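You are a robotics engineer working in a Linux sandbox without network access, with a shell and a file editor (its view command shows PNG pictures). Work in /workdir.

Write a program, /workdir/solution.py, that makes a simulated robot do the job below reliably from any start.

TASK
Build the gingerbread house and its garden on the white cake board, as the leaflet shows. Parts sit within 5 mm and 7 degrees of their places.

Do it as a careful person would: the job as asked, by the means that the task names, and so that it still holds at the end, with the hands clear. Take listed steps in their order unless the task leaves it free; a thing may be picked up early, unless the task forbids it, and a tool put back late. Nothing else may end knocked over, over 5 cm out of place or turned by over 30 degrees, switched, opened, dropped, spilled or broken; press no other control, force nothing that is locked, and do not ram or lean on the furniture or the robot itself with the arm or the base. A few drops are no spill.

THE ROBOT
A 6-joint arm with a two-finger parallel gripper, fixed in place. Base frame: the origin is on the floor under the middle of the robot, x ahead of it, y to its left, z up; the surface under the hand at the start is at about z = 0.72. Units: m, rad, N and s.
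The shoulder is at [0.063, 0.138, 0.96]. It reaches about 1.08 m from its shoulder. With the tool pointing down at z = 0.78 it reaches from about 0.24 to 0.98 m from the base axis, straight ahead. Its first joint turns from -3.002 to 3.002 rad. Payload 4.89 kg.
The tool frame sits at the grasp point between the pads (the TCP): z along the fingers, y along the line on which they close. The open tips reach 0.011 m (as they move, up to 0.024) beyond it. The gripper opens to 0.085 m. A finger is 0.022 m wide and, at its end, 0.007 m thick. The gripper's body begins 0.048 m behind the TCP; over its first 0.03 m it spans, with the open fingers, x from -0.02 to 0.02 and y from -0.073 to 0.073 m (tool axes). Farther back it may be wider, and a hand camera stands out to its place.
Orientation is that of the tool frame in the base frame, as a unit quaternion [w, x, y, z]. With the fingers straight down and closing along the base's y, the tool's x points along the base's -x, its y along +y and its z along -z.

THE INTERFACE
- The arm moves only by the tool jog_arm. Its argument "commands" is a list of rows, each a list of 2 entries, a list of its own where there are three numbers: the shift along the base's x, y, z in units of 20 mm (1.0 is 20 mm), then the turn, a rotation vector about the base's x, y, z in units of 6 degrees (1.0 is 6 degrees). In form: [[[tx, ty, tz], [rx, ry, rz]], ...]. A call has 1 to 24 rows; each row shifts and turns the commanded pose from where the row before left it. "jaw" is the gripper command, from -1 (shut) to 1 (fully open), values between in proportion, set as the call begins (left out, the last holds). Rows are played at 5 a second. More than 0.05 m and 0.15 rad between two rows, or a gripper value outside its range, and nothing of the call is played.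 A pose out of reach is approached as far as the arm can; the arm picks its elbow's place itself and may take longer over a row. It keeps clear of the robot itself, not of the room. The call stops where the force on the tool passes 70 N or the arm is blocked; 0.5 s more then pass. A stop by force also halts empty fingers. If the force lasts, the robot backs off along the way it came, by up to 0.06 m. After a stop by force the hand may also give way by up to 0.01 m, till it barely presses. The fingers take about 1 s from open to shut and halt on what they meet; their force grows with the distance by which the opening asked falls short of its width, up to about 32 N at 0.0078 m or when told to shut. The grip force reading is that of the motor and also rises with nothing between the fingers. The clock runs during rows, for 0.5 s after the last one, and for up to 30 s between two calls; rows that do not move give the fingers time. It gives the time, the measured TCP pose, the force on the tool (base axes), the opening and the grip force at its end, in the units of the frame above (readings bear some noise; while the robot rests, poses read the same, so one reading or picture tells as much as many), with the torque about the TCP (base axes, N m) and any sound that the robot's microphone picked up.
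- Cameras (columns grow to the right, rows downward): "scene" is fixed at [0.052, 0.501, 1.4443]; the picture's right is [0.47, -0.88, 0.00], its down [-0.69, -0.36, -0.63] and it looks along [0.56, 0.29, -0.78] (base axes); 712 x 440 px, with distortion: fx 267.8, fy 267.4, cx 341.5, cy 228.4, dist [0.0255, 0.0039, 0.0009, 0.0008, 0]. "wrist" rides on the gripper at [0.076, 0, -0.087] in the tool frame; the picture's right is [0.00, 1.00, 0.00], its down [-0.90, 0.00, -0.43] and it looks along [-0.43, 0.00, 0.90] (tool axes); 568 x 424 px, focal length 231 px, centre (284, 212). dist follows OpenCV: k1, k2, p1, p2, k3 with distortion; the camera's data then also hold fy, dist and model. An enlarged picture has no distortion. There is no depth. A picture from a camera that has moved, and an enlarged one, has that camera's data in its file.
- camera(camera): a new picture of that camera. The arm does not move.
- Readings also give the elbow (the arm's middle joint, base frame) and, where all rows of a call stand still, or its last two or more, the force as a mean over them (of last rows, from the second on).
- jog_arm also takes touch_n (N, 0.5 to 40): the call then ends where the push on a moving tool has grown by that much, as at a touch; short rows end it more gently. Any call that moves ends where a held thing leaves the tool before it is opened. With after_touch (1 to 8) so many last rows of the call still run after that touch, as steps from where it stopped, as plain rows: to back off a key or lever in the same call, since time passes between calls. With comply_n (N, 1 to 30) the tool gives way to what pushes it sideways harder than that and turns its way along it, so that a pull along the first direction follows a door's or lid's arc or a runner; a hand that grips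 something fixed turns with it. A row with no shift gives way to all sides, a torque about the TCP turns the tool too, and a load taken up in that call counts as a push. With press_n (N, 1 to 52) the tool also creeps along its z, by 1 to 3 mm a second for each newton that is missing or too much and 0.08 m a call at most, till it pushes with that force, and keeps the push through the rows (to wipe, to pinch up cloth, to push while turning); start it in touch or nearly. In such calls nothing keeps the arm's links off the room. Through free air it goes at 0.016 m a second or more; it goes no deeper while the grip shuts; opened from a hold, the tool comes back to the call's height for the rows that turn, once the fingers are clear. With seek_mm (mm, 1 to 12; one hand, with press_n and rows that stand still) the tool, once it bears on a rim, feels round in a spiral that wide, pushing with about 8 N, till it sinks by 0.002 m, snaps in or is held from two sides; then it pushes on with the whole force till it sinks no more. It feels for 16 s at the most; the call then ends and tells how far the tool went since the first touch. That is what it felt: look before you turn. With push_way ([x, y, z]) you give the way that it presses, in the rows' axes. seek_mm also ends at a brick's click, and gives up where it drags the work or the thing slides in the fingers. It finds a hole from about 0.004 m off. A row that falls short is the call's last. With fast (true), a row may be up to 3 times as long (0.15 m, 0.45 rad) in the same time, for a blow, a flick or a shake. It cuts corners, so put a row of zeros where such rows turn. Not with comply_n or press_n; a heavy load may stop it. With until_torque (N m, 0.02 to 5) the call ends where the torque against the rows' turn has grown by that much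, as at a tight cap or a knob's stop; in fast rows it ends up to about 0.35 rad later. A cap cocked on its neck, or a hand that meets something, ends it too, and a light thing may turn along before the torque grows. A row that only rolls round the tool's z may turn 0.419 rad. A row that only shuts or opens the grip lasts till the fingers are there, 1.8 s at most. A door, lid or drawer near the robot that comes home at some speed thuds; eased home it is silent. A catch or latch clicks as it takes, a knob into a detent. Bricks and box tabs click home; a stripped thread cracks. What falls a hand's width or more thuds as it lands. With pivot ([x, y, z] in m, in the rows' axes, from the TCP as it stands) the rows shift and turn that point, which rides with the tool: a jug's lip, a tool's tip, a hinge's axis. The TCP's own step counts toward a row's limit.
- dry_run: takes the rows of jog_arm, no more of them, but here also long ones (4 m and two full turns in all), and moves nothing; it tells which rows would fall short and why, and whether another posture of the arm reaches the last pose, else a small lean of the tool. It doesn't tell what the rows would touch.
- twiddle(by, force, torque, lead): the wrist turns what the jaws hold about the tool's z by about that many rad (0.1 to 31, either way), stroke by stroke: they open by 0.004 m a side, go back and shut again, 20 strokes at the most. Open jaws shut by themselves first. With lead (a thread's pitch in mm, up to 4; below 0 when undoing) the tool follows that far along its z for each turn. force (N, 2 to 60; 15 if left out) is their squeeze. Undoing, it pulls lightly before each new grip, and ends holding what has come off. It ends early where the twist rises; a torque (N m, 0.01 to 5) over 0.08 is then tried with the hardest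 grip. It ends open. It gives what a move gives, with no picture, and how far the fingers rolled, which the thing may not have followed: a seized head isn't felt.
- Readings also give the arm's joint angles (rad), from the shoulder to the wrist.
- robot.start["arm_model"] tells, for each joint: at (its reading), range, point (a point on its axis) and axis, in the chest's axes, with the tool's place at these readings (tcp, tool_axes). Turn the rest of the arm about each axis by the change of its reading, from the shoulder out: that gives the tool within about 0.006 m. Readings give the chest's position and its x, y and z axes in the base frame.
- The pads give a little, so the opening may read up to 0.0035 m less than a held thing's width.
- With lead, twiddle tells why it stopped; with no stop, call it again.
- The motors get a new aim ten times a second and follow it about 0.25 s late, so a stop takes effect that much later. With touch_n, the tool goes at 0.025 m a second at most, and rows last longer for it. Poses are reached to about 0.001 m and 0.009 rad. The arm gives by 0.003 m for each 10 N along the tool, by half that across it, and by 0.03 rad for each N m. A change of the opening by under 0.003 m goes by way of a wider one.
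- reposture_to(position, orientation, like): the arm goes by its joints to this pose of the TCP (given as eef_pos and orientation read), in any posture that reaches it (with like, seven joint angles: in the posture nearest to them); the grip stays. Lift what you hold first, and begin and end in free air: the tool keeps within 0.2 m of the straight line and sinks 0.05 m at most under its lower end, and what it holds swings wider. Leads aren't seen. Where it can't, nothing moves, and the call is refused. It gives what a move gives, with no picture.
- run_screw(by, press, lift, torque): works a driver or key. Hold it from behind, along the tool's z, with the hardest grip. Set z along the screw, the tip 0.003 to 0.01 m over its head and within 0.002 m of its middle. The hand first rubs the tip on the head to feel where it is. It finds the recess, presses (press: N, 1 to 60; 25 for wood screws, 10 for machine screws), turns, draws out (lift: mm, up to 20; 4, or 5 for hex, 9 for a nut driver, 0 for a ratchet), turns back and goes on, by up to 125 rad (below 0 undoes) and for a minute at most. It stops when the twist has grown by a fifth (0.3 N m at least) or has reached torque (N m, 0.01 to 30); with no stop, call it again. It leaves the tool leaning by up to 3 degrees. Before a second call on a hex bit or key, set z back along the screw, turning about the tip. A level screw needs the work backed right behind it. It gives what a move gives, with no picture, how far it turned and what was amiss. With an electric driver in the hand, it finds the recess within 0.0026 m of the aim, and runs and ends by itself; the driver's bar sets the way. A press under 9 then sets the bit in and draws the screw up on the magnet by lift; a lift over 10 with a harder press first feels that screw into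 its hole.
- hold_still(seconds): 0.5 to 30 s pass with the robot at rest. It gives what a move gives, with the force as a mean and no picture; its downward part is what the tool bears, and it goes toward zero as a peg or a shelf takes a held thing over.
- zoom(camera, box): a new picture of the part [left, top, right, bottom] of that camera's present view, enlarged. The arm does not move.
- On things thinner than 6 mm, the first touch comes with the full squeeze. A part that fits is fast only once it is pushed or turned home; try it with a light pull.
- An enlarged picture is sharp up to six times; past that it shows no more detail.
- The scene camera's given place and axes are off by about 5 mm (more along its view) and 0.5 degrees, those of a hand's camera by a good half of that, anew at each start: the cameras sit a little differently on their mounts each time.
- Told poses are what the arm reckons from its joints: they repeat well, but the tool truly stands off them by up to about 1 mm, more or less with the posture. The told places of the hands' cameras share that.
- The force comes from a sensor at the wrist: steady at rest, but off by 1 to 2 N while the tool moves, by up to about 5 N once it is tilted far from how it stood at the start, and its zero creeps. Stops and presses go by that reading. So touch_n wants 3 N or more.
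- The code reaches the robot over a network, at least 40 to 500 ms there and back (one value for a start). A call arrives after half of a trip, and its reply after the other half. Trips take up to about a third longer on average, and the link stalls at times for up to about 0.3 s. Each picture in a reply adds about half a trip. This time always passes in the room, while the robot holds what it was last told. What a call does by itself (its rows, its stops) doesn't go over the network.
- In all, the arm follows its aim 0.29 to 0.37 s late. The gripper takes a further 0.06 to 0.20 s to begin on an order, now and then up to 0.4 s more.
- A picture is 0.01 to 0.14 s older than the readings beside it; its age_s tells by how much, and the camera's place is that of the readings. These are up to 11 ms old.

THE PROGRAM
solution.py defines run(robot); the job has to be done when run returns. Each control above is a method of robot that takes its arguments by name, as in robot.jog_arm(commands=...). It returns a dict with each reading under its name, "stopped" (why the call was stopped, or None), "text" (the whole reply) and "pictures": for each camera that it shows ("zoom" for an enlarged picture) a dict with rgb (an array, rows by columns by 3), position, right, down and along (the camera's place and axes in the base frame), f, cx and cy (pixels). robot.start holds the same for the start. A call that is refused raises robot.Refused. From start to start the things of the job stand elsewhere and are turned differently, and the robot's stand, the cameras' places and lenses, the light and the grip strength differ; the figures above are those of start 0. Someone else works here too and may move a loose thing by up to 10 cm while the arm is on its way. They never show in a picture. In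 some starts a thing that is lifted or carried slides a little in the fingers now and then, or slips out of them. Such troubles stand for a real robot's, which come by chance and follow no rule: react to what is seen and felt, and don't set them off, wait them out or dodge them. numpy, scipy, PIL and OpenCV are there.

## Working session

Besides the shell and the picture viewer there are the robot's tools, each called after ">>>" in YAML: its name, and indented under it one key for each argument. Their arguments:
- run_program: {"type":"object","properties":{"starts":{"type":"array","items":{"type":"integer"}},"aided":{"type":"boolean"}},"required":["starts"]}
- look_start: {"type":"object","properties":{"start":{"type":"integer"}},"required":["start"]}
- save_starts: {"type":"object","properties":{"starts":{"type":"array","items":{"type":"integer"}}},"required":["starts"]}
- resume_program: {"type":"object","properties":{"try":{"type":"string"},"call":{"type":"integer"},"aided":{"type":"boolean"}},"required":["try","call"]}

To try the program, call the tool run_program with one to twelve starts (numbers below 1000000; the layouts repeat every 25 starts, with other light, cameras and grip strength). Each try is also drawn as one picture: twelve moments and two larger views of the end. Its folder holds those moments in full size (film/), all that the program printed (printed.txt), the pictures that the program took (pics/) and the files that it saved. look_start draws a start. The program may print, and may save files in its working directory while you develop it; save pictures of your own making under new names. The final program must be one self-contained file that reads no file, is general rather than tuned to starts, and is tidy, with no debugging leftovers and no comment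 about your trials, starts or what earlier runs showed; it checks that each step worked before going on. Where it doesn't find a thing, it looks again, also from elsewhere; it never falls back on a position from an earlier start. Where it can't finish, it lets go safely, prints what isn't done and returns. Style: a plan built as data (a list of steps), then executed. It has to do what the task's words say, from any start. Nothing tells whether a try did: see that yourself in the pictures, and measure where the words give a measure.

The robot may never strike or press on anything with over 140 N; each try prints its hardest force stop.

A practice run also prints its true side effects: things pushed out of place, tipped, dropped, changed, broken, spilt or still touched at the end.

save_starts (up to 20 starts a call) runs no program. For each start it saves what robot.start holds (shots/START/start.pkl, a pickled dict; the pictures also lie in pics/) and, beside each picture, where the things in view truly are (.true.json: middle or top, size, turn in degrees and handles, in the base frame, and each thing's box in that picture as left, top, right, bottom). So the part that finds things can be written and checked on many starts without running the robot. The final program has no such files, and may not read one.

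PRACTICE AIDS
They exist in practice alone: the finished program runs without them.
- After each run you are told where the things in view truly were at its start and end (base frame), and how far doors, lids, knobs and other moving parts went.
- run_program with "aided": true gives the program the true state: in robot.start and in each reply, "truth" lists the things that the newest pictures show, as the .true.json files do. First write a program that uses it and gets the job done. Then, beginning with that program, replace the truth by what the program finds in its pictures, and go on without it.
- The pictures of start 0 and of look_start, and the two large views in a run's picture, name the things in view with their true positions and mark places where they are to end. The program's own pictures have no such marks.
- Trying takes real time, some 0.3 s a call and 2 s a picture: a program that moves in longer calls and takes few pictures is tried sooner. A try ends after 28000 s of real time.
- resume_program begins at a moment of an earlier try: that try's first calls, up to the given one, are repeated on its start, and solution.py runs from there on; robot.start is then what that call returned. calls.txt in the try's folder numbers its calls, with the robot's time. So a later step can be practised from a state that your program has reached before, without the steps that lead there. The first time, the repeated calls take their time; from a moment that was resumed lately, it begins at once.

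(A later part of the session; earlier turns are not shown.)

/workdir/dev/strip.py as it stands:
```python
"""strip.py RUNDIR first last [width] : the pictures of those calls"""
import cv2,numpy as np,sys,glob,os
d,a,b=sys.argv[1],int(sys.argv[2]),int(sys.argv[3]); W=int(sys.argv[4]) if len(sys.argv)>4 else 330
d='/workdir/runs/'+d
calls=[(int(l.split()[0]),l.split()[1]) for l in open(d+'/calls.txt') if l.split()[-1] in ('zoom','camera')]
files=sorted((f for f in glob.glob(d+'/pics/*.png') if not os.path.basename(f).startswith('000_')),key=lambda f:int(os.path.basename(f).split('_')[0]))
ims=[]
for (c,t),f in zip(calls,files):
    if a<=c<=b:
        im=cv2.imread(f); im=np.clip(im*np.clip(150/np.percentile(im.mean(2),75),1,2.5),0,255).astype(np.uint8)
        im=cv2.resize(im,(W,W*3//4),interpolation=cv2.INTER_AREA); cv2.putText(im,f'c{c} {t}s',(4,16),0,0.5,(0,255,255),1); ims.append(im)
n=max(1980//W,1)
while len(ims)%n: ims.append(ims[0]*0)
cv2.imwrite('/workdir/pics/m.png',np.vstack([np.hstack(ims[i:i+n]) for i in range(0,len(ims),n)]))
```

```bash
cd /workdir && cp solution.py old/solution_037_pure.py && rm -rf old/src_037 && cp -r src old/src_037 && sed -n 188,268p runs/037_start735/calls.txt | awk '{printf "%s:%s(%s) ", $1,$2,substr($4,1,3)} END{print ""}'; sed -n 155,168p runs/037_start735/calls.txt | awk '{printf "%s:%s(%s) ", $1,$2,substr($4,1,3)} END{print ""}'; cat src/b_robot.py | head -5; cat src/d_arm.py; cat dev/spy.py dev/only.py dev/pure.py
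```

```text
188:382.1(jog) 189:384.1(jog) 190:384.2(zoo) 191:388.4(jog) 192:388.5(zoo) 193:392.1(jog) 194:393.5(jog) 195:398.1(jog) 196:398.2(zoo) 197:399.3(jog) 198:401.1(jog) 199:402.2(jog) 200:407.1(jog) 201:409.0(jog) 202:409.1(zoo) 203:412.8(jog) 204:414.2(jog) 205:418.8(jog) 206:418.9(zoo) 207:420.0(jog) 208:421.9(jog) 209:423.1(jog) 210:427.9(jog) 211:429.8(jog) 212:429.9(zoo) 213:433.6(jog) 214:435.0(jog) 215:439.6(jog) 216:439.7(zoo) 217:440.8(jog) 218:442.6(jog) 219:443.8(jog) 220:448.6(jog) 221:450.5(jog) 222:450.6(zoo) 223:454.1(jog) 224:455.5(jog) 225:460.1(jog) 226:460.2(zoo) 227:465.1(jog) 228:467.1(jog) 229:467.2(zoo) 230:471.0(jog) 231:472.4(jog) 232:477.0(jog) 233:477.1(zoo) 234:478.2(jog) 235:480.0(jog) 236:481.2(jog) 237:485.9(jog) 238:487.9(jog) 239:488.0(zoo) 240:491.7(jog) 241:493.1(jog) 242:497.8(jog) 243:497.9(zoo) 244:502.5(jog) 245:504.5(jog) 246:504.6(zoo) 247:508.4(jog) 248:509.8(jog) 249:514.4(jog) 250:514.5(zoo) 251:515.6(jog) 252:517.4(jog) 253:518.5(jog) 254:523.1(jog) 255:524.9(jog) 256:525.0(zoo) 257:528.7(jog) 258:530.1(jog) 259:534.5(jog) 260:534.6(zoo) 261:535.7(jog) 262:538.4(jog) 263:539.6(jog) 264:541.9(jog) 265:547.6(jog) 266:547.7(zoo) 267:550.1(jog) 268:550.2(zoo) 
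155:315.0(zoo) 156:317.8(jog) 157:317.9(zoo) 158:320.9(jog) 159:322.3(jog) 160:325.5(jog) 161:325.6(zoo) 162:326.7(jog) 163:329.5(jog) 164:330.7(jog) 165:333.0(jog) 166:337.9(jog) 167:338.0(zoo) 168:340.4(jog) 


# ---------------------------------------------------------------- the robot's shape

CAMERA = frame(Rotation.from_matrix(np.array([[0, -0.9026, -0.4305], [1, 0, 0], [0, -0.4305, 0.9026]])).as_matrix(),


# ---------------------------------------------------------------- moving

def step_between(start, end):
    """The shift and the turn from one pose to another, in the base's axes."""
    return np.r_[end[:3, 3] - start[:3, 3], Rotation.from_matrix(end[:3, :3] @ start[:3, :3].T).as_rotvec()]


def stepped(pose, step):
    return frame(turn(*step[3:])[:3, :3] @ pose[:3, :3], pose[:3, 3] + step[:3])


def line(start, end, stride=0.04, twist=0.12):
    """Poses on the straight way, the start left out."""
    step = step_between(start, end)
    count = int(max(np.linalg.norm(step[:3]) / stride, np.linalg.norm(step[3:]) / twist) * 0.999) + 1
    return [stepped(start, step * k / count) for k in range(1, count + 1)]


def sweep(start, end, stride=0.04, twist=0.12):
    """Poses on the way that turns all joints evenly, the start left out."""
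    first, last = joints_for(start), joints_for(end)
    if first is None or last is None:
        return line(start, end, stride, twist)
    count = len(line(start, end, stride, twist))
    while True:
        poses = [skeleton(joints)[0] for joints in np.linspace(first, last, count + 1)]
        steps = np.array([step_between(a, b) for a, b in zip(poses, poses[1:])])
        over = (np.linalg.norm(steps.reshape(-1, 2, 3), axis=2) / (stride, twist)).max()
        if over <= 1:
            return poses[1:]
        count = int(count * over) + 1


class Arm:
    """The robot, with the pose that it was last told to take (aim) and its last readings."""

    def __init__(self, robot):
        self.robot, self.lens = robot, Lens()
        self.note(robot.start)
        self.aim = self.pose

    def note(self, reply):
        w, x, y, z = reply["orientation"]
        self.pose = frame(Rotation.from_quat([x, y, z, w]).as_matrix(), reply["eef_pos"])
        self.opening, self.squeeze, self.reply = reply["opening"], reply["finger_force"], reply
        self.force, self.stopped = np.array(reply.get("mean force", reply["contact_force"])), reply["stopped"]
        self.crash = "crash" in reply["text"]

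    def follow(self, poses, **options):
        """Goes through the poses; returns why it stopped short, or None."""
        for first in range(0, len(poses), 24):
            way = [self.aim] + poses[first:first + 24]
            steps = [step_between(a, b) for a, b in zip(way, way[1:])]
            rows = [[(step[:3] / 0.02).tolist(), (step[3:] / (6 * DEG)).tolist()] for step in steps]
            self.note(self.robot.jog_arm(commands=rows, **options))
            if self.stopped:
                self.aim = self.nearest_on(way) if "row's line" in self.stopped else self.pose
                return self.stopped
            self.aim = way[-1]
        return None

    def nearest_on(self, way):
        poses = [pose for a, b in zip(way, way[1:]) for pose in [a] + line(a, b, 0.1 * MM)]
        return min(poses, key=lambda pose: np.linalg.norm(pose[:3, 3] - self.pose[:3, 3]))

    def go(self, pose, stride=0.04, twist=0.12, **options):
        return self.follow(line(self.aim, pose, stride, twist), **options)

    def trim(self):
        """At rest in free air: takes up some of the gap between the aim and the measured pose; all, if it is wide."""
        gap = step_between(self.aim, self.pose)
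        self.aim = stepped(self.aim, gap * (1 if np.linalg.norm(gap / slack_of(3, 1.5)) > 1 else 0.3))

    def grip(self, opening):
        self.follow([self.aim], jaw=jaw_for(opening))

    def ready(self, opening):
        """Opens the empty fingers from fully shut: only then do they go on to an asked opening without scatter."""
        self.grip(0)
        self.grip(opening)

    def picture(self, points=None, margin=1.15):
        """A picture, enlarged so that it just holds those points."""
        if points is None:
            picture = self.robot.camera(camera="wrist")["pictures"]["wrist"]
        else:
            seen = carry(inverse(self.pose @ self.lens.mount @ self.lens.seat), points)
            pixels = np.clip(WIDE_SIZE / 2 + WIDE_FOCAL * seen[:, :2] / np.maximum(seen[:, 2:], 0.01), 0, WIDE_SIZE)
            half = WIDE_SIZE / 2 * np.clip((np.ptp(pixels, axis=0) / WIDE_SIZE).max() * margin, 1 / 6, 0.999)
            middle = np.clip((pixels.min(0) + pixels.max(0)) / 2, half + 0.01, WIDE_SIZE - half - 0.01)
            box = np.r_[middle - half, middle + half].tolist()
            picture = self.robot.zoom(camera="wrist", box=box)["pictures"]["zoom"]
        view = View(picture, self.lens, self.opening)
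        self.lens.note_mount(inverse(self.pose) @ view.told)
        self.pose = view.tool
        return view


def jaw_for(opening):
    return float(np.clip(2 * opening / FULL_OPENING - 1, -1, 1))


def looking(target, distance, bearing, dip):
    """The tool's pose at which the camera looks at a point, along that bearing and so far below the horizon."""
    along = np.cos(dip) * level(bearing) - np.sin(dip) * UP
    right = level(bearing + np.pi / 2)
    return frame(np.column_stack([right, np.cross(along, right), along]), target - distance * along) @ inverse(CAMERA)


# ================================================================ SPY (development only)
import pickle, time, traceback, warnings
warnings.filterwarnings('ignore',message='Gimbal')
T0=time.time()
class Abort(Exception): pass
LOG=open('log.txt','w'); EVENTS=[]; STATE=dict(pic=0,calls=0,b=None)
def log(*a):
    print(*a,file=LOG); LOG.flush()
def r3(v,k=1e3,n=1): return (np.asarray(v)*k).round(n).tolist()
def shw(T): return r3(T[:3,3]), np.degrees(Rotation.from_matrix(T[:3,:3]).as_euler('xyz')).round(1).tolist()
def dif(a,b,at=(0,0,0)):
    return r3(carry(b,at)-carry(a,at),1e3,2), np.degrees(step_between(a,b)[3:]).round(1).tolist()
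def wrap(owner,name):
    def deco(f):
        old=getattr(owner,name) if isinstance(owner,type) else owner[name]
        def new(*a,**k): return f(old,*a,**k)
        if isinstance(owner,type): setattr(owner,name,new)
        else: owner[name]=new
        return new
    return deco
def snapshot(b):
    sc=b.scene; ld=getattr(b,'load',None)
    return dict(things=[(t.shape.name,t.pose.copy(),t.state) for t in list(sc.furniture.values())+sc.parts],wall=sc.wall,top=sc.top,
                seat=b.arm.lens.seat,mount=b.arm.lens.mount,white=b.arm.lens.white,calls=STATE['calls'],pic=STATE['pic'],aim=b.arm.aim,
                load=ld and (ld.shape.name,PINCHES[ld.shape].index(ld.pinch),ld.pose,ld.source))
def event(kind,**k):
    EVENTS.append(dict(kind=kind,**snapshot(STATE['b']),**k))
def dump(): pickle.dump(EVENTS,open('events.pkl','wb'))
@wrap(Surveyor,'__init__')
def _(old,self,robot):
    STATE['b']=self; old(self,robot)
@wrap(Arm,'note')
def _(old,self,reply):
    old(self,reply)
    if reply is not self.robot.start: STATE['calls']+=1
    if STATE['calls']>1300 or time.time()-T0>6000: raise Abort('cap')
    for l in reply['text'].split('\n'):
        if 'heard' in l: log('      !!',l)
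@wrap(Arm,'follow')
def _(old,self,poses,**o):
    r=old(self,poses,**o)
    if r and 'as much as was asked' not in r or r and o.get('touch_n')==5 or ('jaw' in o and o['jaw'] not in (1,-1) and self.squeeze>1): log('      c%d t%.0f follow'%(STATE['calls'],self.reply['clock']),len(poses),{k:(round((v+1)*42.5,1) if k=='jaw' else v) for k,v in o.items()},'z %.1f'%(self.pose[2,3]*1e3),'F',self.force.round(1).tolist(),'open %.1f sq %.1f'%(self.opening*1e3,self.squeeze),(r or '')[:90])
    return r
@wrap(Arm,'picture')
def _(old,self,*a,**k):
    v=old(self,*a,**k); STATE['pic']+=1; STATE['calls']+=1; v.index=STATE['pic']; v.call=STATE['calls']; v.opening=self.opening
    return v
def vinfo(views): return [(v.call,v.opening) for v in views]
@wrap(Surveyor,'survey')
def _(old,self):
    t=time.process_time()
    try: old(self)
    finally:
        sc=self.scene; log('SURVEY done c%d t%.0f cpu %.0f'%(STATE['calls'],self.arm.reply['clock'],time.process_time()-t),'seat',r3(offset(np.eye(4),self.arm.lens.seat)),'white',self.arm.lens.white.round(2),'missing',[s.name for s in KIT if sc.missing(s)],'wall',sc.wall is not None and shw(sc.wall))
        for t in list(sc.furniture.values())+sc.parts: log('    ',t.shape.name,r3(t.middle),shw(t.pose)[1])
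        event('survey'); dump()
@wrap(Surveyor,'search_round')
def _(old,self,point,radius):
    n=len(self.scene.parts); r=old(self,point,radius)
    log('   search_round c%d'%STATE['calls'],r3(point,1e3,0),round(radius,2),'found',[(p.shape.name,r3(p.middle,1e3,0)) for p in self.scene.parts[n:]],'leads',len(r)); return r
@wrap(Surveyor,'sight')
def _(old,self,thing,*a,**k):
    STATE['sighted']=old(self,thing,*a,**k); return STATE['sighted']
@wrap(globals(),'refit')
def _(old,scene,thing,views,slack,reaches,hidden=None,guesses=()):
    f=old(scene,thing,views,slack,reaches,hidden,guesses); m=f.merit
    if hidden is None or thing.state=='placed':
        log('   refit c%d'%views[0].call,thing.shape.name,'merit %.2f fill %.2f n %d/%d'%(m,f.fill,f.count,f.sought),'moved',*dif(thing.pose,f.pose,thing.shape.body))
        event('refit',name=thing.shape.name,views=vinfo(views),prior=thing.pose,fitted=f.pose,slack=slack,reaches=reaches)
    return f
@wrap(Planner,'next_transfer')
def _(old,self,start,goal,stops=2):
    t=time.process_time(); tr=old(self,start,goal,stops); thing=Thing(self.shape,start)
    if stops==2:
        if tr:
            a,b=thing.pose@tr.hold,tr.goal@tr.hold
            log('   plan cpu %.1f'%(time.process_time()-t),'from',r3(thing.middle,1e3,0),'up %.2f'%thing.pose[2,2],'lean %.0f>%.0f cost %.2f'%(angle_between(a[:3,2],-UP)/DEG,angle_between(b[:3,2],-UP)/DEG,tr.cost),'hold',*shw(tr.hold),'PARK' if np.linalg.norm(tr.goal[:3,3]-goal[:3,3])>MM else '')
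        else: log('   plan NONE cpu %.1f'%(time.process_time()-t)); event('noplan',name=thing.shape.name,prior=thing.pose,goal=goal)
    return tr
@wrap(globals(),'fit_held')
def _(old,*a,**k):
    f=old(*a,**k); STATE['fit']=f; return f
@wrap(globals(),'fit_board')
def _(old,*a,**k):
    f=old(*a,**k); STATE['fitb']=f; return f
@wrap(Handler,'steer')
def _(old,self,pose,ways,point=(0,0,0)):
    c=STATE['calls']; r=old(self,pose,ways,point)
    log('   steer c%d n %d'%(STATE['calls'],STATE['calls']-c),'miss',r3(np.vstack([self.ways,UP])@(carry(self.held.pose,point)-carry(pose,point)),1e3,2),'yaw %.2f'%(step_between(pose,self.held.pose)[5]/DEG),'F',self.arm.force.round(1).tolist(),'' if r else 'TOUCHED'); return r
@wrap(Handler,'lower')
def _(old,self,pose,*a,**k):
    r=old(self,pose,*a,**k); g=STATE.get('goal')
    if g is not None and not (a and a[0]>3*MM): log('   lower c%d'%STATE['calls'],'TOUCH' if r else 'free','at',r3(np.vstack([self.ways,UP])@(self.held.pose[:3,3]-g[:3,3])),'F',self.arm.force.round(1).tolist(),'sq %.1f'%self.arm.squeeze)
    return r
@wrap(Handler,'tuck_in')
def _(old,self,goal,lift):
    STATE['goal']=goal; r=old(self,goal,lift); log('   TUCK',bool(r),'h %.1f'%(self.height_over(goal)*1e3),'F',self.arm.force.round(1).tolist()); STATE['goal']=None; return r
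@wrap(Handler,'feel_in')
def _(old,self,goal,*a):
    STATE['goal']=goal; r=old(self,goal,*a); log('   FEEL',bool(r),'h %.1f'%(self.height_over(goal)*1e3)); STATE['goal']=None; return r
@wrap(Handler,'put_back')
def _(old,self):
    log('   PUTBACK c%d'%STATE['calls']); return old(self)
@wrap(Handler,'sight_load')
def _(old,self,*a,**k):
    ld=self.load; before=ld.pose; v=old(self,*a,**k); f=STATE['fit']; T=self.arm.pose
    log('   load c%d share %.2f n %d'%(v.call,f.share,f.count),'grip pt',r3(carry(ld.pose,ld.pinch.spots.mean(0))-carry(before,ld.pinch.spots.mean(0)),1e3,2),'turn(tool)',np.degrees(step_between(before,ld.pose)[3:]).round(1).tolist(),'foot(world)',dif(T@before,T@ld.pose)[0])
    event('load',name=ld.shape.name,views=vinfo([v]),prior=T@before,fitted=T@ld.pose)
    return v
@wrap(Builder,'track_board')
def _(old,self,view,*a,**k):
    before=self.scene.board; r=old(self,view,*a,**k); f=STATE['fitb']
    log('   board c%d share %.2f n %d'%(view.call,f.share,f.count),*dif(before,self.scene.board),r)
    event('board',views=vinfo([view]),prior=before,fitted=self.scene.board)
    return r
@wrap(Handler,'release')
def _(old,self,*a,**k):
    st=STATE.get('step'); now=self.arm.pose@self.load.pose
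    return old(self,*a,**k)
@wrap(Builder,'check')
def _(old,self,step,thing,*a,**k):
    r=old(self,step,thing,*a,**k); f=STATE['sighted'][0]; d,an=error_of(thing.shape,f.pose,self.goal_of(step))
    log('   CHECK',step.name,r,'%.1f mm %.1f deg'%(d*1e3,an/DEG),'merit %.2f'%f.merit,*shw(inverse(self.scene.board)@f.pose)); return r
@wrap(Builder,'attempt')
def _(old,self,step,*a,**k):
    STATE['step']=step
    log('STEP',step.name,'c%d t%.0f real %.0f'%(STATE['calls'],self.arm.reply['clock'],time.time()-T0)); event('attempt',step=step.name); dump()
    try: return old(self,step,*a,**k)
    except (Trouble,self.arm.robot.Refused) as e:
        log('   TROUBLE',type(e).__name__,e); raise
@wrap(Builder,'build')
def _(old,self,step):
    why=old(self,step)
    if why:
        log('FAILED',step.name,why); STATE['fails']=STATE.get('fails',0)+1
        if STATE['fails']>2: raise Abort(step.name+': '+why)
    return why
@wrap(globals(),'run')
def _(old,robot):
    t=time.time()
    try: old(robot)
    except Abort as e: log('ABORT',e); print('ABORT',e)
    except Exception:
        log(traceback.format_exc()); print(traceback.format_exc()[-400:])
    finally:
        log('END c%d t%.0f real %.0f'%(STATE['calls'],STATE['b'].arm.reply['clock'],time.time()-t)); event('end'); dump()
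@wrap(Builder,'look_over')
def _(old,self):
    log('LOOK OVER c%d'%STATE['calls']); return old(self)

PLAN[:] = [s for s in PLAN if s.shape in (FENCE, FOOT)]
"""state for a run without a log: lens and board from the survey's pictures"""
from ev import *
def surveyed(r,board):
    lens=Lens(); pf=picfiles(rundir(r)); calls=sorted(pf)[:9]
    views=[view_of(r,c,lens) for c in calls[1:]]
    s={}
    for v in views:
        f=fit_board(board,[v],slack_of(4,(0.3,0.3,1.5)),(5,3,1.5,0.7),None,True)
        if f.good(0.55,25): s[v]=f.pose
    b=calibrate(lens,s); b=frame(origin=b[:3,3])@turn(0,0,heading(b[:3,0]))
    lens.white=white_of(b,views[:3])
    sc=Scene(); sc.move_board(b); sc.top=b[2,3]-BOARD_THICK; sc.clutter=0
    return lens,sc
```

```bash
cd /workdir/dev && python3 strip.py 037_start735 157 262 495
```

```text
(no output)
```

View /workdir/pics/m.png

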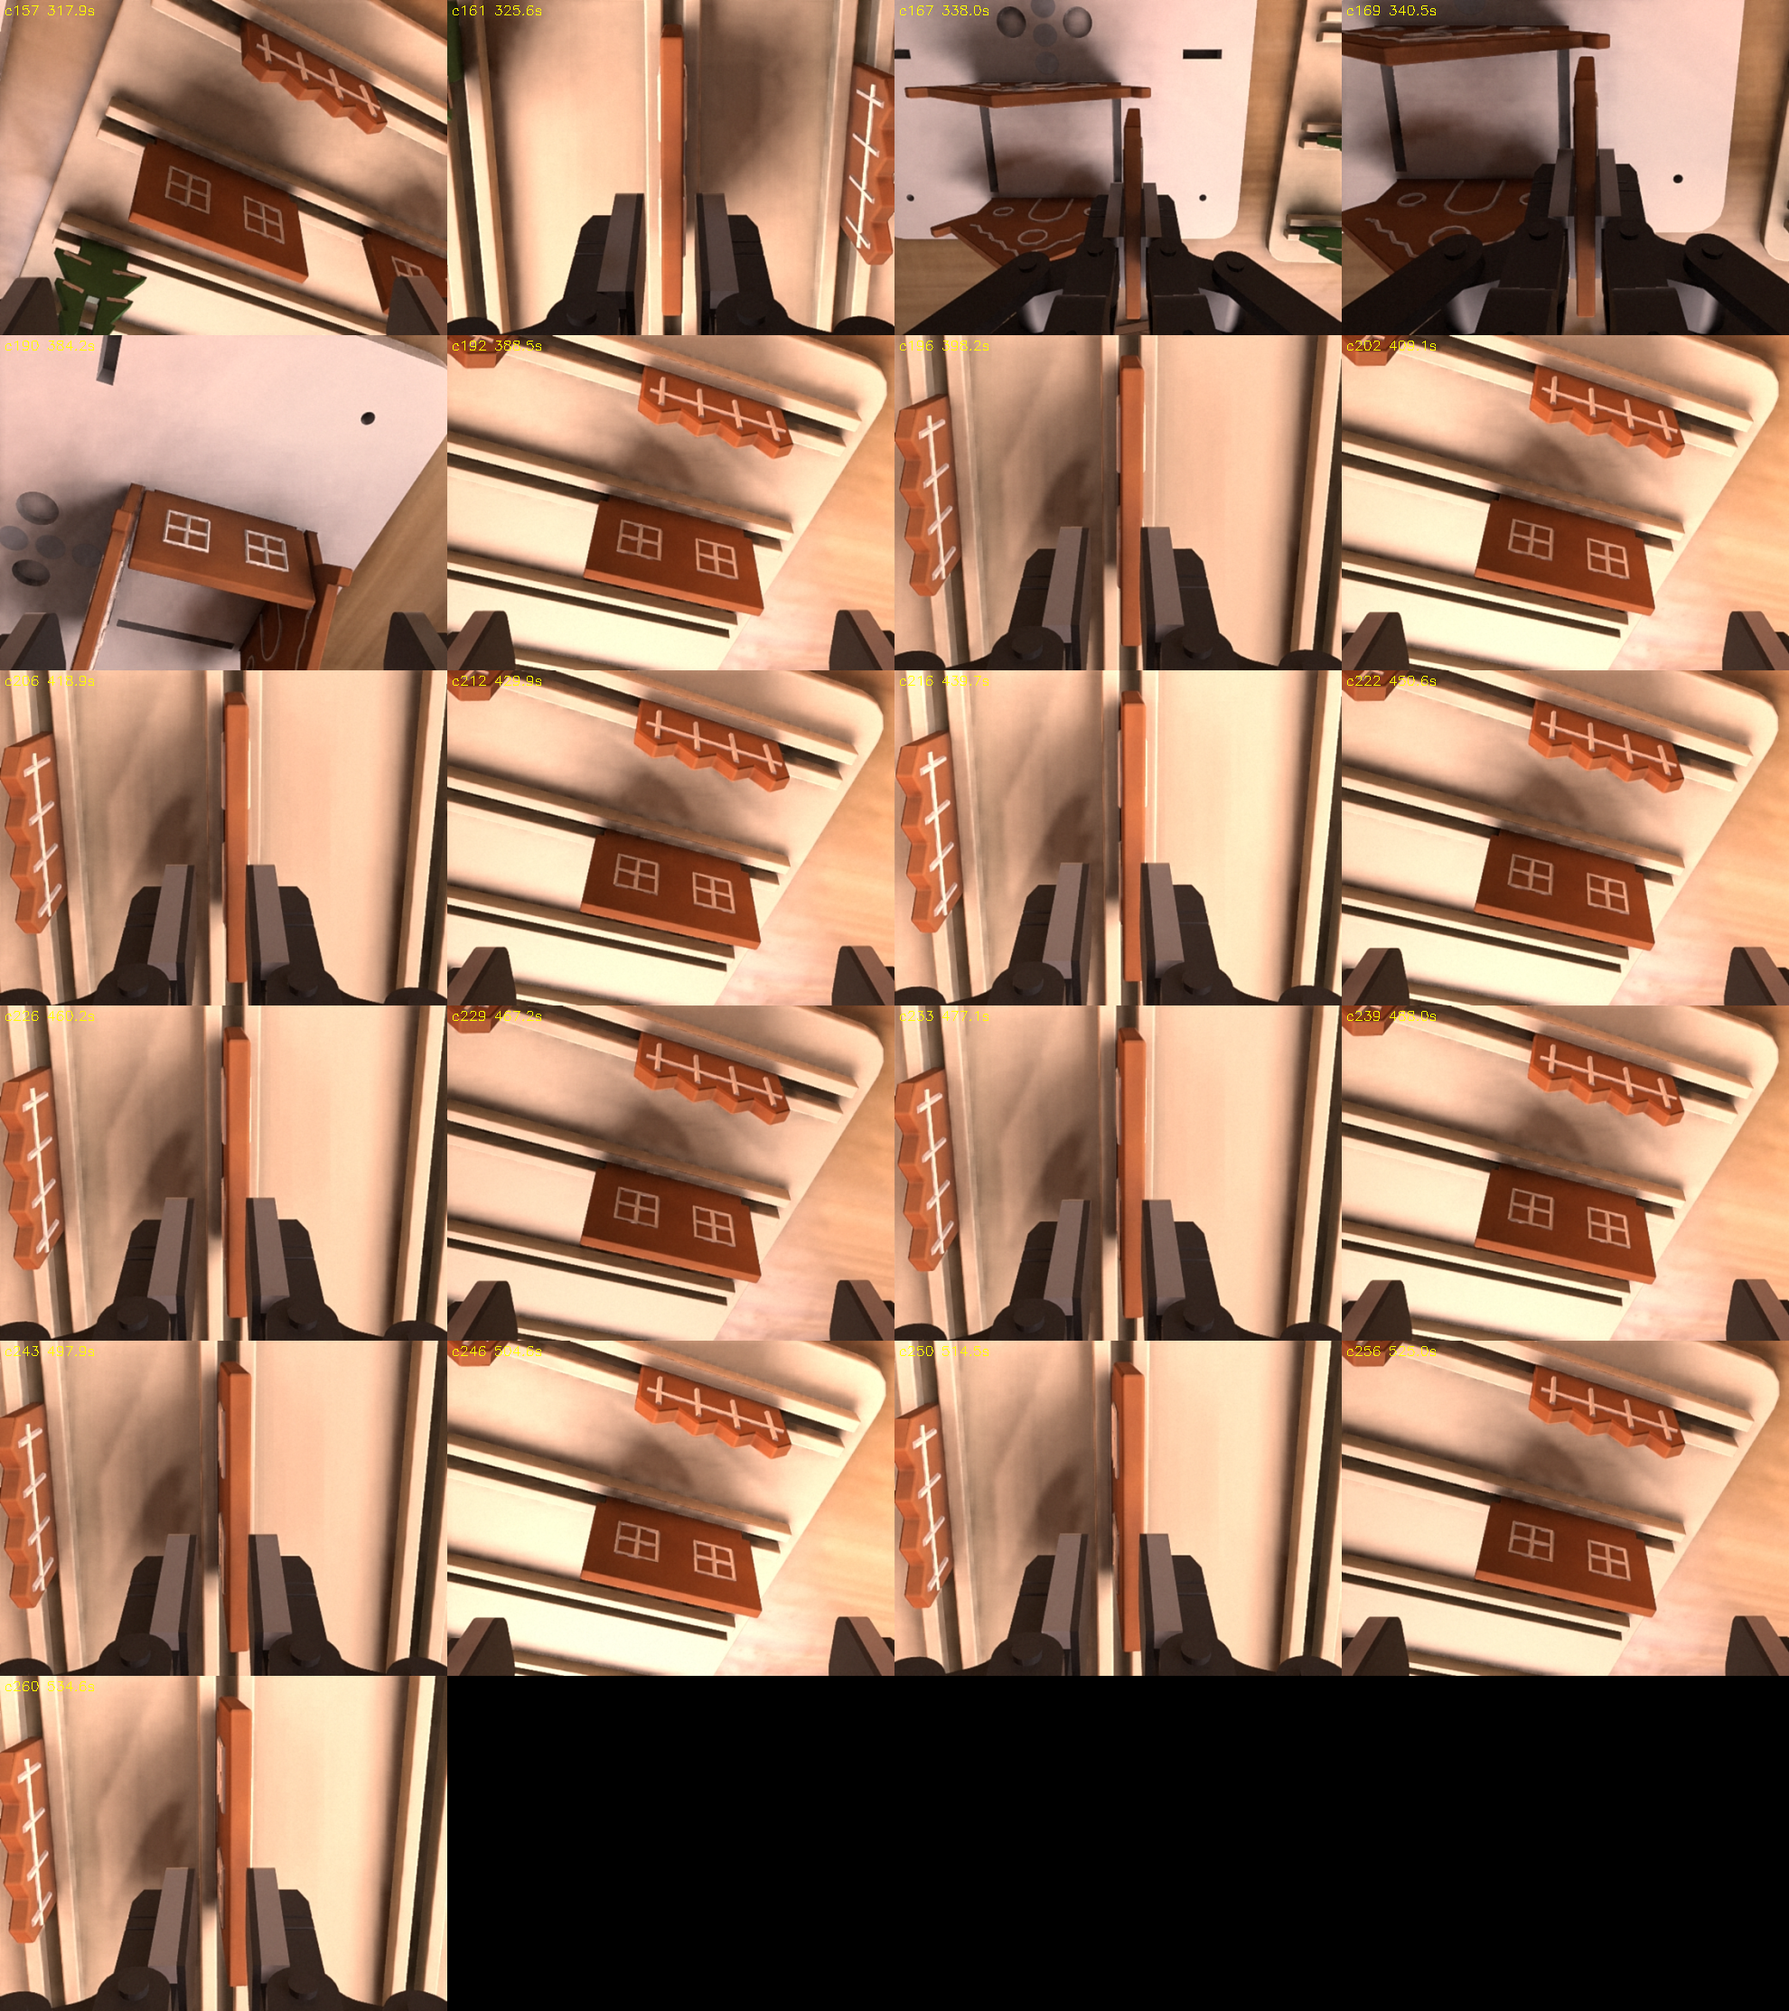

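```bash
cd /workdir && cat src/c_vision.py
```

```text
# ---------------------------------------------------------------- pictures

# Where each material lies in the plane of log(red / green), log(blue / green), with the cake board at 0, 0.
TINTS = {
    "brown": [(0.27, -0.21), (0.62, -0.21), (1.15, -0.6), (1.0, -1.1), (0.66, -0.93)],
    "green": [(-0.1, -0.22), (-0.5, -0.1), (-1.4, -0.6), (-0.8, -1.4), (0.0, -0.8)],
    "red": [(0.72, 0.04), (2.6, 0.35), (2.6, -0.9), (1.2, -0.5), (0.72, -0.22)],
    "pink": [(0.56, 0.07), (1.6, 0.22), (1.6, 0.9), (0.5, 0.33)],
    "purple": [(0.05, 0.3), (0.38, 0.26), (0.64, 0.34), (0.8, 0.55), (1.3, 1.0), (0.5, 1.7)],
    "orange": [(0.43, -0.62), (0.64, -0.56), (1.3, -1.1), (1.3, -2.6), (0.55, -2.6)],
    "yellow": [(0.0, -0.7), (0.3, -0.75), (0.44, -0.95), (0.54, -2.6), (0.0, -2.6)],
    "mat": [(0.12, 0.14), (0.12, -0.05), (0.35, -0.19), (0.55, -0.15), (0.52, 0.2)],
}
GLOSSY = ("red", "pink", "purple", "orange", "yellow")
GLARE = [(0.1, 0.1), (-0.1, 0.1), (-0.1, -0.1)]
TINT_STEP, TINT_CELLS = 0.01, 600
COVERED, ALIKE = 1, 2       # bits of a mask: something is in front; something of the same colour is behind


def tint_table(polygon):
    """How far inside the polygon each tint lies; below 0 outside."""
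    inside = np.zeros((TINT_CELLS, TINT_CELLS), np.uint8)
    cv2.fillPoly(inside, [np.round(np.array(polygon) / TINT_STEP + TINT_CELLS / 2).astype(np.int32)], 1)
    depth = cv2.distanceTransform(inside, cv2.DIST_L2, 3) - cv2.distanceTransform(1 - inside, cv2.DIST_L2, 3)
    return depth * TINT_STEP


TINT_TABLES = {name: tint_table(polygon) for name, polygon in TINTS.items()}
GLARE_TABLES = {name: tint_table(cv2.convexHull(np.float32(TINTS[name] + GLARE))[:, 0]) for name in GLOSSY}


def tint_of(rgb):
    logs = np.log(np.maximum(rgb, 0) + 3)
    return logs[..., [0, 2]] - logs[..., 1:2]


def softly(values, width):
    return 0.5 + 0.5 * np.tanh(values / width)


class Lens:
    """What has been learnt about the hand camera: its told mount on the tool, its true seat on that, its white."""

    def __init__(self):
        self.mount, self.seat, self.sightings = CAMERA, np.eye(4), 0
        self.white = np.array([-0.1, 0.1])

    def note_mount(self, mount):
        self.sightings += 1
        self.mount = nudged(self.mount, offset(self.mount, mount) / self.sightings)

    def kinship(self, rgb, colour, tables=TINT_TABLES):
        """How far inside a material's range of tints each colour lies."""
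        cells = np.clip((tint_of(rgb) - self.white) / TINT_STEP + TINT_CELLS / 2 + 0.5, 0, TINT_CELLS - 1).astype(int)
        return tables[colour][cells[..., 1], cells[..., 0]]

    def glare(self, rgb, colour):
        """How surely each colour is that of a sweet, more or less washed out by the light that it mirrors."""
        return softly(self.kinship(rgb, colour, GLARE_TABLES) + 0.05, 0.04)


class View:
    """One picture of the hand camera."""

    def __init__(self, picture, lens, opening):
        self.lens, self.f, self.centre = lens, picture["f"], np.array([picture["cx"], picture["cy"]])
        axes = np.column_stack([picture[name] for name in ("right", "down", "along")])
        self.told = frame(Rotation.from_matrix(axes).as_matrix(), picture["position"])
        self.rgb = picture["rgb"].astype(np.float32)
        self.size = np.array(self.rgb.shape[1::-1])
        self.hand = self.hand_mask(opening)

    @property
    def pose(self):
        return self.told @ self.lens.seat

    @property
    def tool(self):
        return self.told @ inverse(self.lens.mount)

    def pixels(self, seen):
        return self.centre + self.f * seen[..., :2] / np.maximum(seen[..., 2:], 5 * MM)

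    def project(self, points):
        return self.pixels(carry(inverse(self.pose), points))

    def scale(self, point):
        """Pixels to the metre at that point."""
        return self.f / max(carry(inverse(self.pose), point)[2], 0.02)

    def rays(self, pixels):
        depths = np.ones(np.shape(pixels)[:-1] + (1,))
        return np.concatenate([(pixels - self.centre) / self.f, depths], -1) @ self.pose[:3, :3].T

    def on_plane(self, pixels, z):
        rays, eye = self.rays(pixels), self.pose[:3, 3]
        return eye + rays * (z - eye[2]) / np.minimum(rays[..., 2:], -0.02)

    def blank(self):
        return np.zeros(self.rgb.shape[:2], np.uint8)

    def hand_mask(self, opening):
        mask = self.blank()
        balls = gripper_balls(opening)
        seen = carry(inverse(self.lens.mount @ self.lens.seat), balls[:, :3])
        angles = np.arange(8) * np.pi / 4
        for middle, radius in zip(seen, balls[:, 3] * 1.15 + 0.7 * MM):
            if middle[2] > radius + 10 * MM:
                side = unit(np.cross(middle, [0, 1, 0]))
                ring = np.outer(np.cos(angles), side) + np.outer(np.sin(angles), unit(np.cross(middle, side)))
                cv2.fillConvexPoly(mask, np.clip(self.pixels(middle + radius * ring), -4000, 4000).astype(np.int32), 1)
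        return mask

    def read(self, image, pixels, outside=0):
        """The image's values at a grid of pixel places."""
        places = (pixels - 0.5).astype(np.float32)
        return cv2.remap(image, places[..., 0], places[..., 1], cv2.INTER_LINEAR, borderValue=outside)

    def at(self, mask, pixels, outside=1):
        inside = ((pixels >= 0) & (pixels < self.size)).all(-1)
        cells = np.clip(pixels, 0, self.size - 1).astype(int)
        return np.where(inside, mask[cells[..., 1], cells[..., 0]], outside)

    def holds(self, point):
        return carry(inverse(self.pose), point)[2] > 0.03 and self.at(self.blank(), self.project(point)) == 0

    def shows(self, colour, scale):
        """How surely each pixel has that colour, bridging lines of icing; how pale, white or dark it is."""
        smooth = cv2.GaussianBlur(self.rgb, (0, 0), max(0.7, 0.4 * MM * scale))
        if colour == "pale":
            return np.clip(1 + (tint_of(smooth)[..., 1] - self.lens.white[1]) / 0.8, 0, 1).astype(np.float32)
        if colour == "white":
            light = np.log(smooth[..., 1] + smooth[..., 2] + 10)
            return 0.5 + 0.6 * (light - np.median(light[self.hand == 0]))
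        bridge = np.ones((2 * int((7 if colour == "dark" else 2.5) * MM * scale) + 3,) * 2, np.uint8)
        if colour == "dark":
            light = np.log(smooth.mean(2) + 5)
            return np.clip(cv2.morphologyEx(light, cv2.MORPH_BLACKHAT, bridge) / 0.5, 0, 1)
        likeness = softly(self.lens.kinship(smooth, colour), 0.055).astype(np.float32)
        if colour == "brown":
            likeness *= np.clip((tint_of(smooth)[..., 0] - self.lens.white[0]) / 0.55, 0, 1.1) ** 1.5
        return cv2.morphologyEx(likeness, cv2.MORPH_CLOSE, bridge) if colour in ("brown", "green") else likeness

    def silhouette(self, solids, pose, mask=None):
        mask = self.blank() if mask is None else mask
        local = inverse(self.pose) @ pose
        for solid in solids:
            seen = carry(local, solid.points)
            if seen[:, 2].min() > 10 * MM:
                solid.paint(mask, self.pixels(seen), inverse(local)[:3, 3])
        return mask


# ---------------------------------------------------------------- fitting shapes to pictures

@dataclass
class Marks:
    """Points of a shape's outline, and where a picture has that outline."""
    view: View
    points: np.ndarray
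    normals: np.ndarray
    found: np.ndarray
    weights: np.ndarray

    def errors(self, pose):
        return ((self.view.project(carry(pose, self.points)) - self.found) * self.normals).sum(1)


def spread(view, pose, starts, ends, gap=5.0):
    """Points along edges, a few pixels apart, with their pixels and the edges' normals in the picture."""
    run = view.project(carry(pose, ends)) - view.project(carry(pose, starts))
    length = np.minimum(np.linalg.norm(run, axis=1), 2000)
    counts = np.where(length > 0.7, np.maximum(length // gap, 1), 0).astype(int)
    edge = np.repeat(np.arange(len(counts)), counts)
    share = (np.arange(len(edge)) - (np.cumsum(counts) - counts)[edge] + 0.5) / counts[edge]
    points = starts[edge] + share[:, None] * (ends - starts)[edge]
    return points, view.project(carry(pose, points)), unit(run[edge][:, ::-1] * [-1, 1])


def find_edges(view, points, pixels, normals, reach, judge):
    """Along each normal, the sharpest step that judge(inside, outside) takes for the one sought."""
    if not len(points):
        return Marks(view, points, normals, pixels, np.zeros(0))
    side = 5
    steps = 0.5 * np.arange(-int(2 * reach) - 2 * side, int(2 * reach) + 2 * side + 1)
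    places = pixels[:, None] + normals[:, None] * steps[None, :, None]
    across = normals[:, None, ::-1] * [-1, 1]
    profile = sum(view.read(view.rgb, places + k * across) for k in (-1.0, 0.0, 1.0)) / 3
    smooth = gaussian_filter1d(profile, 1.6, axis=1)
    trust = judge(smooth[:, :-2 * side], smooth[:, 2 * side:])
    slope = np.linalg.norm(gaussian_filter1d(profile, 1.6, axis=1, order=1), axis=2)[:, side:-side]
    steps = steps[side:-side]
    peaks = (slope >= np.roll(slope, 1, 1)) & (slope > np.roll(slope, -1, 1)) & (abs(steps) <= reach)
    contrast = slope / (smooth[:, side:-side].mean(2) + 10)
    score = peaks * trust * np.sqrt(contrast) * (1 - 0.5 * (steps / (reach + side)) ** 2)
    row, best = np.arange(len(points)), np.clip(score.argmax(1), 1, len(steps) - 2)
    before, top, after = slope[row, best - 1], slope[row, best], slope[row, best + 1]
    place = steps[best] + 0.25 * np.clip((before - after) / np.minimum(before - 2 * top + after, -1e-6), -1, 1)
    weights = (score[row, best] > 0) * trust[row, best] * np.clip(contrast[row, best] / 0.015, 0, 1)
    return Marks(view, points, normals, pixels + normals * place[:, None], weights * (weights > 0.15))


def colour_judge(lens, colour):
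    """A measure of whether an edge has that colour inside and another outside."""
    def judge(inside, outside):
        if colour == "white":
            within, without = (np.linalg.norm(tint_of(side) - lens.white, axis=-1) for side in (inside, outside))
            return np.maximum(np.clip((without - within) / 0.12, 0, 1), darker_inside(outside, inside))
        within, without = lens.kinship(inside, colour), lens.kinship(outside, colour)
        apart = (np.minimum(within, 0.07) - without) / 0.1
        if colour == "brown":
            apart = np.maximum(apart, (tint_of(inside) - tint_of(outside))[..., 0] / 0.15 - 0.3)
        trust = np.clip(apart, 0, 1) * softly(within + 0.08, 0.04)
        if colour in GLOSSY:
            glinting = any_step(inside, outside) * softly(-without, 0.04) * lens.glare(inside, colour)
            trust = np.maximum(trust, 0.45 * glinting)
        return trust
    return judge


def darker_inside(inside, outside):
    return np.clip((np.log((outside.mean(-1) + 5) / (inside.mean(-1) + 5)) - 0.03) / 0.1, 0, 1)


def any_step(inside, outside):
    tinted = np.clip(np.linalg.norm(tint_of(inside) - tint_of(outside), axis=-1) / 0.15 - 0.2, 0, 1)
    return np.maximum(tinted, np.maximum(darker_inside(inside, outside), darker_inside(outside, inside)))


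def trimming_judge(lens, colour, on_body):
    """For white trimming on a body of that colour: not that colour inside; but outside, where it runs over the body."""
    def judge(inside, outside):
        backed = np.where(on_body[:, None], softly(lens.kinship(outside, colour) + 0.08, 0.04), 1)
        return any_step(inside, outside) * softly(-lens.kinship(inside, colour), 0.04) * backed
    return judge


def nearer(trimming, body, eye):
    """Whether an eye is on the trimming's side of the body."""
    return (eye - trimming.points.mean(0))[2] * (trimming.points.mean(0) - body.points.mean(0))[2] > 0


def unhidden(view, hidden, pixels, normals):
    margin = ((pixels > 4) & (pixels < view.size - 4)).all(1)
    return margin & ~np.any([view.at(hidden, pixels + k * normals) for k in (-3, 0, 3)], 0)


def outline_marks(view, solids, pose, reach, hidden, floor=-np.inf):
    """Marks on the outlines of solids (a body and its trimmings), but for what is hidden or lower than floor."""
    eye, marks = carry(inverse(pose), view.pose[:3, 3]), []
    whole, trimmings = view.silhouette(solids, pose), view.silhouette(solids[1:], pose)
    for solid in (solid for solid in solids if solid.colour):
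        points, pixels, normals = spread(view, pose, *solid.rim(eye))
        keep, judge = carry(pose, points)[:, 2] > floor, colour_judge(view.lens, solid.colour)
        free = view.at(whole, pixels + 2 * normals) == 0
        if solid is solids[0]:
            keep &= unhidden(view, hidden, pixels, normals) & free & (view.at(trimmings, pixels - 2 * normals) == 0)
        else:
            keep &= unhidden(view, hidden & COVERED, pixels, normals) & (free | nearer(solid, solids[0], eye))
            if solid.colour == "white":
                judge = trimming_judge(view.lens, solids[0].colour, view.at(whole, (pixels + 6 * normals)[keep], 0))
        marks.append(find_edges(view, points[keep], pixels[keep], normals[keep], reach, judge))
    return marks


def rim_marks(view, pose, reach, hidden, rims, judge):
    rims = [np.c_[rim, np.zeros(len(rim))] * MM for rim in rims]
    points, pixels, normals = spread(view, pose, np.vstack(rims), np.vstack([np.roll(rim, -1, 0) for rim in rims]))
    keep = unhidden(view, hidden, pixels, normals)
    return find_edges(view, points[keep], pixels[keep], normals[keep], reach, judge)


def board_marks(view, pose, reach, hidden, edge=False):
    """Marks on the rims of the cake board's slots, holes and wells; if asked, lighter ones on its edge too."""
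    marks = [rim_marks(view, pose, reach, hidden, SLOTS + HOLES + WELLS, darker_inside)]
    if edge:
        marks.append(rim_marks(view, pose, reach, hidden, [BOARD_EDGE],
                               lambda inside, outside: 0.4 * darker_inside(outside, inside)))
    return marks


@dataclass
class Fit:
    pose: np.ndarray
    sought: int         # outline points that should show
    count: int          # those found in place
    fill: float = 0.0   # how much of the body shows in the right colour

    @property
    def share(self):
        return self.count / max(self.sought, 1)

    @property
    def merit(self):
        return self.share * self.fill * self.count / (self.count + 4)

    def good(self, share=0.5, count=15):
        return self.share >= share and self.count >= count


def fit(pose, views, marker, slack, reaches, about):
    """Moves a pose till the marks of marker(view, pose, reach in pixels) lie on its outline.

    slack says how far it is likely to be off, in shifts and turns in the axes of about; reaches (m) narrow the search.
    """
    start, step, weight = pose, np.zeros(6), 1 / np.asarray(slack, float) ** 2
    axes, marks = about[:3, :3], []
    scales = {view: view.scale(about[:3, 3]) for view in views}
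    for reach in reaches:
        marks = [m for view in views for m in marker(view, pose, float(np.clip(reach * scales[view], 2, 45)))]
        for _ in range(4):
            normal, pull = np.diag(weight), -weight * step
            for m in marks:
                camera, world = m.view.pose, carry(pose, m.points)
                seen = carry(inverse(camera), world)
                slope = np.c_[m.normals, -(m.normals * seen[:, :2]).sum(1) / seen[:, 2]] * m.view.f / seen[:, 2:]
                slope = slope @ camera[:3, :3].T
                rows = np.c_[slope @ axes, np.cross(world - carry(about, step[:3]), slope) @ axes]
                errors, width = m.errors(pose), max(0.7, reach * scales[m.view] / 3)
                trust = m.weights / (1 + (errors / width) ** 2) ** 2 / (4 + width ** 2)
                normal = normal + rows.T @ (rows * trust[:, None])
                pull = pull - rows.T @ (errors * trust)
            step = step + np.linalg.solve(normal, pull)
            pose = nudged(about, step) @ inverse(about) @ start
    close = [(m.weights > 0) & (abs(m.errors(pose)) < max(1.2, 0.45 * MM * scales[m.view])) for m in marks]
    close = np.concatenate(close + [np.zeros(0, bool)])
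    return Fit(pose, len(close), int(close.sum()))


def slack_of(shifts, turns):
    """Six slacks from millimetres and degrees."""
    return np.r_[np.broadcast_to(shifts, 3) * MM, np.broadcast_to(turns, 3) * DEG]


def fit_shape(shape, pose, views, slack, reaches, hidden=None, floor=-np.inf, about=None):
    def marker(view, trial, reach):
        return outline_marks(view, shape.solids, trial, reach, hidden[view] if hidden else view.hand, floor)
    about = frame(origin=carry(pose, shape.middle)) if about is None else about
    return fit(pose, views, marker, slack, np.array(reaches) * MM, about)


def fit_board(pose, views, slack, reaches, hidden=None, edge=False):
    def marker(view, trial, reach):
        return board_marks(view, trial, reach, hidden[view] if hidden else view.hand, edge)
    return fit(pose, views, marker, slack, np.array(reaches) * MM, pose)
```

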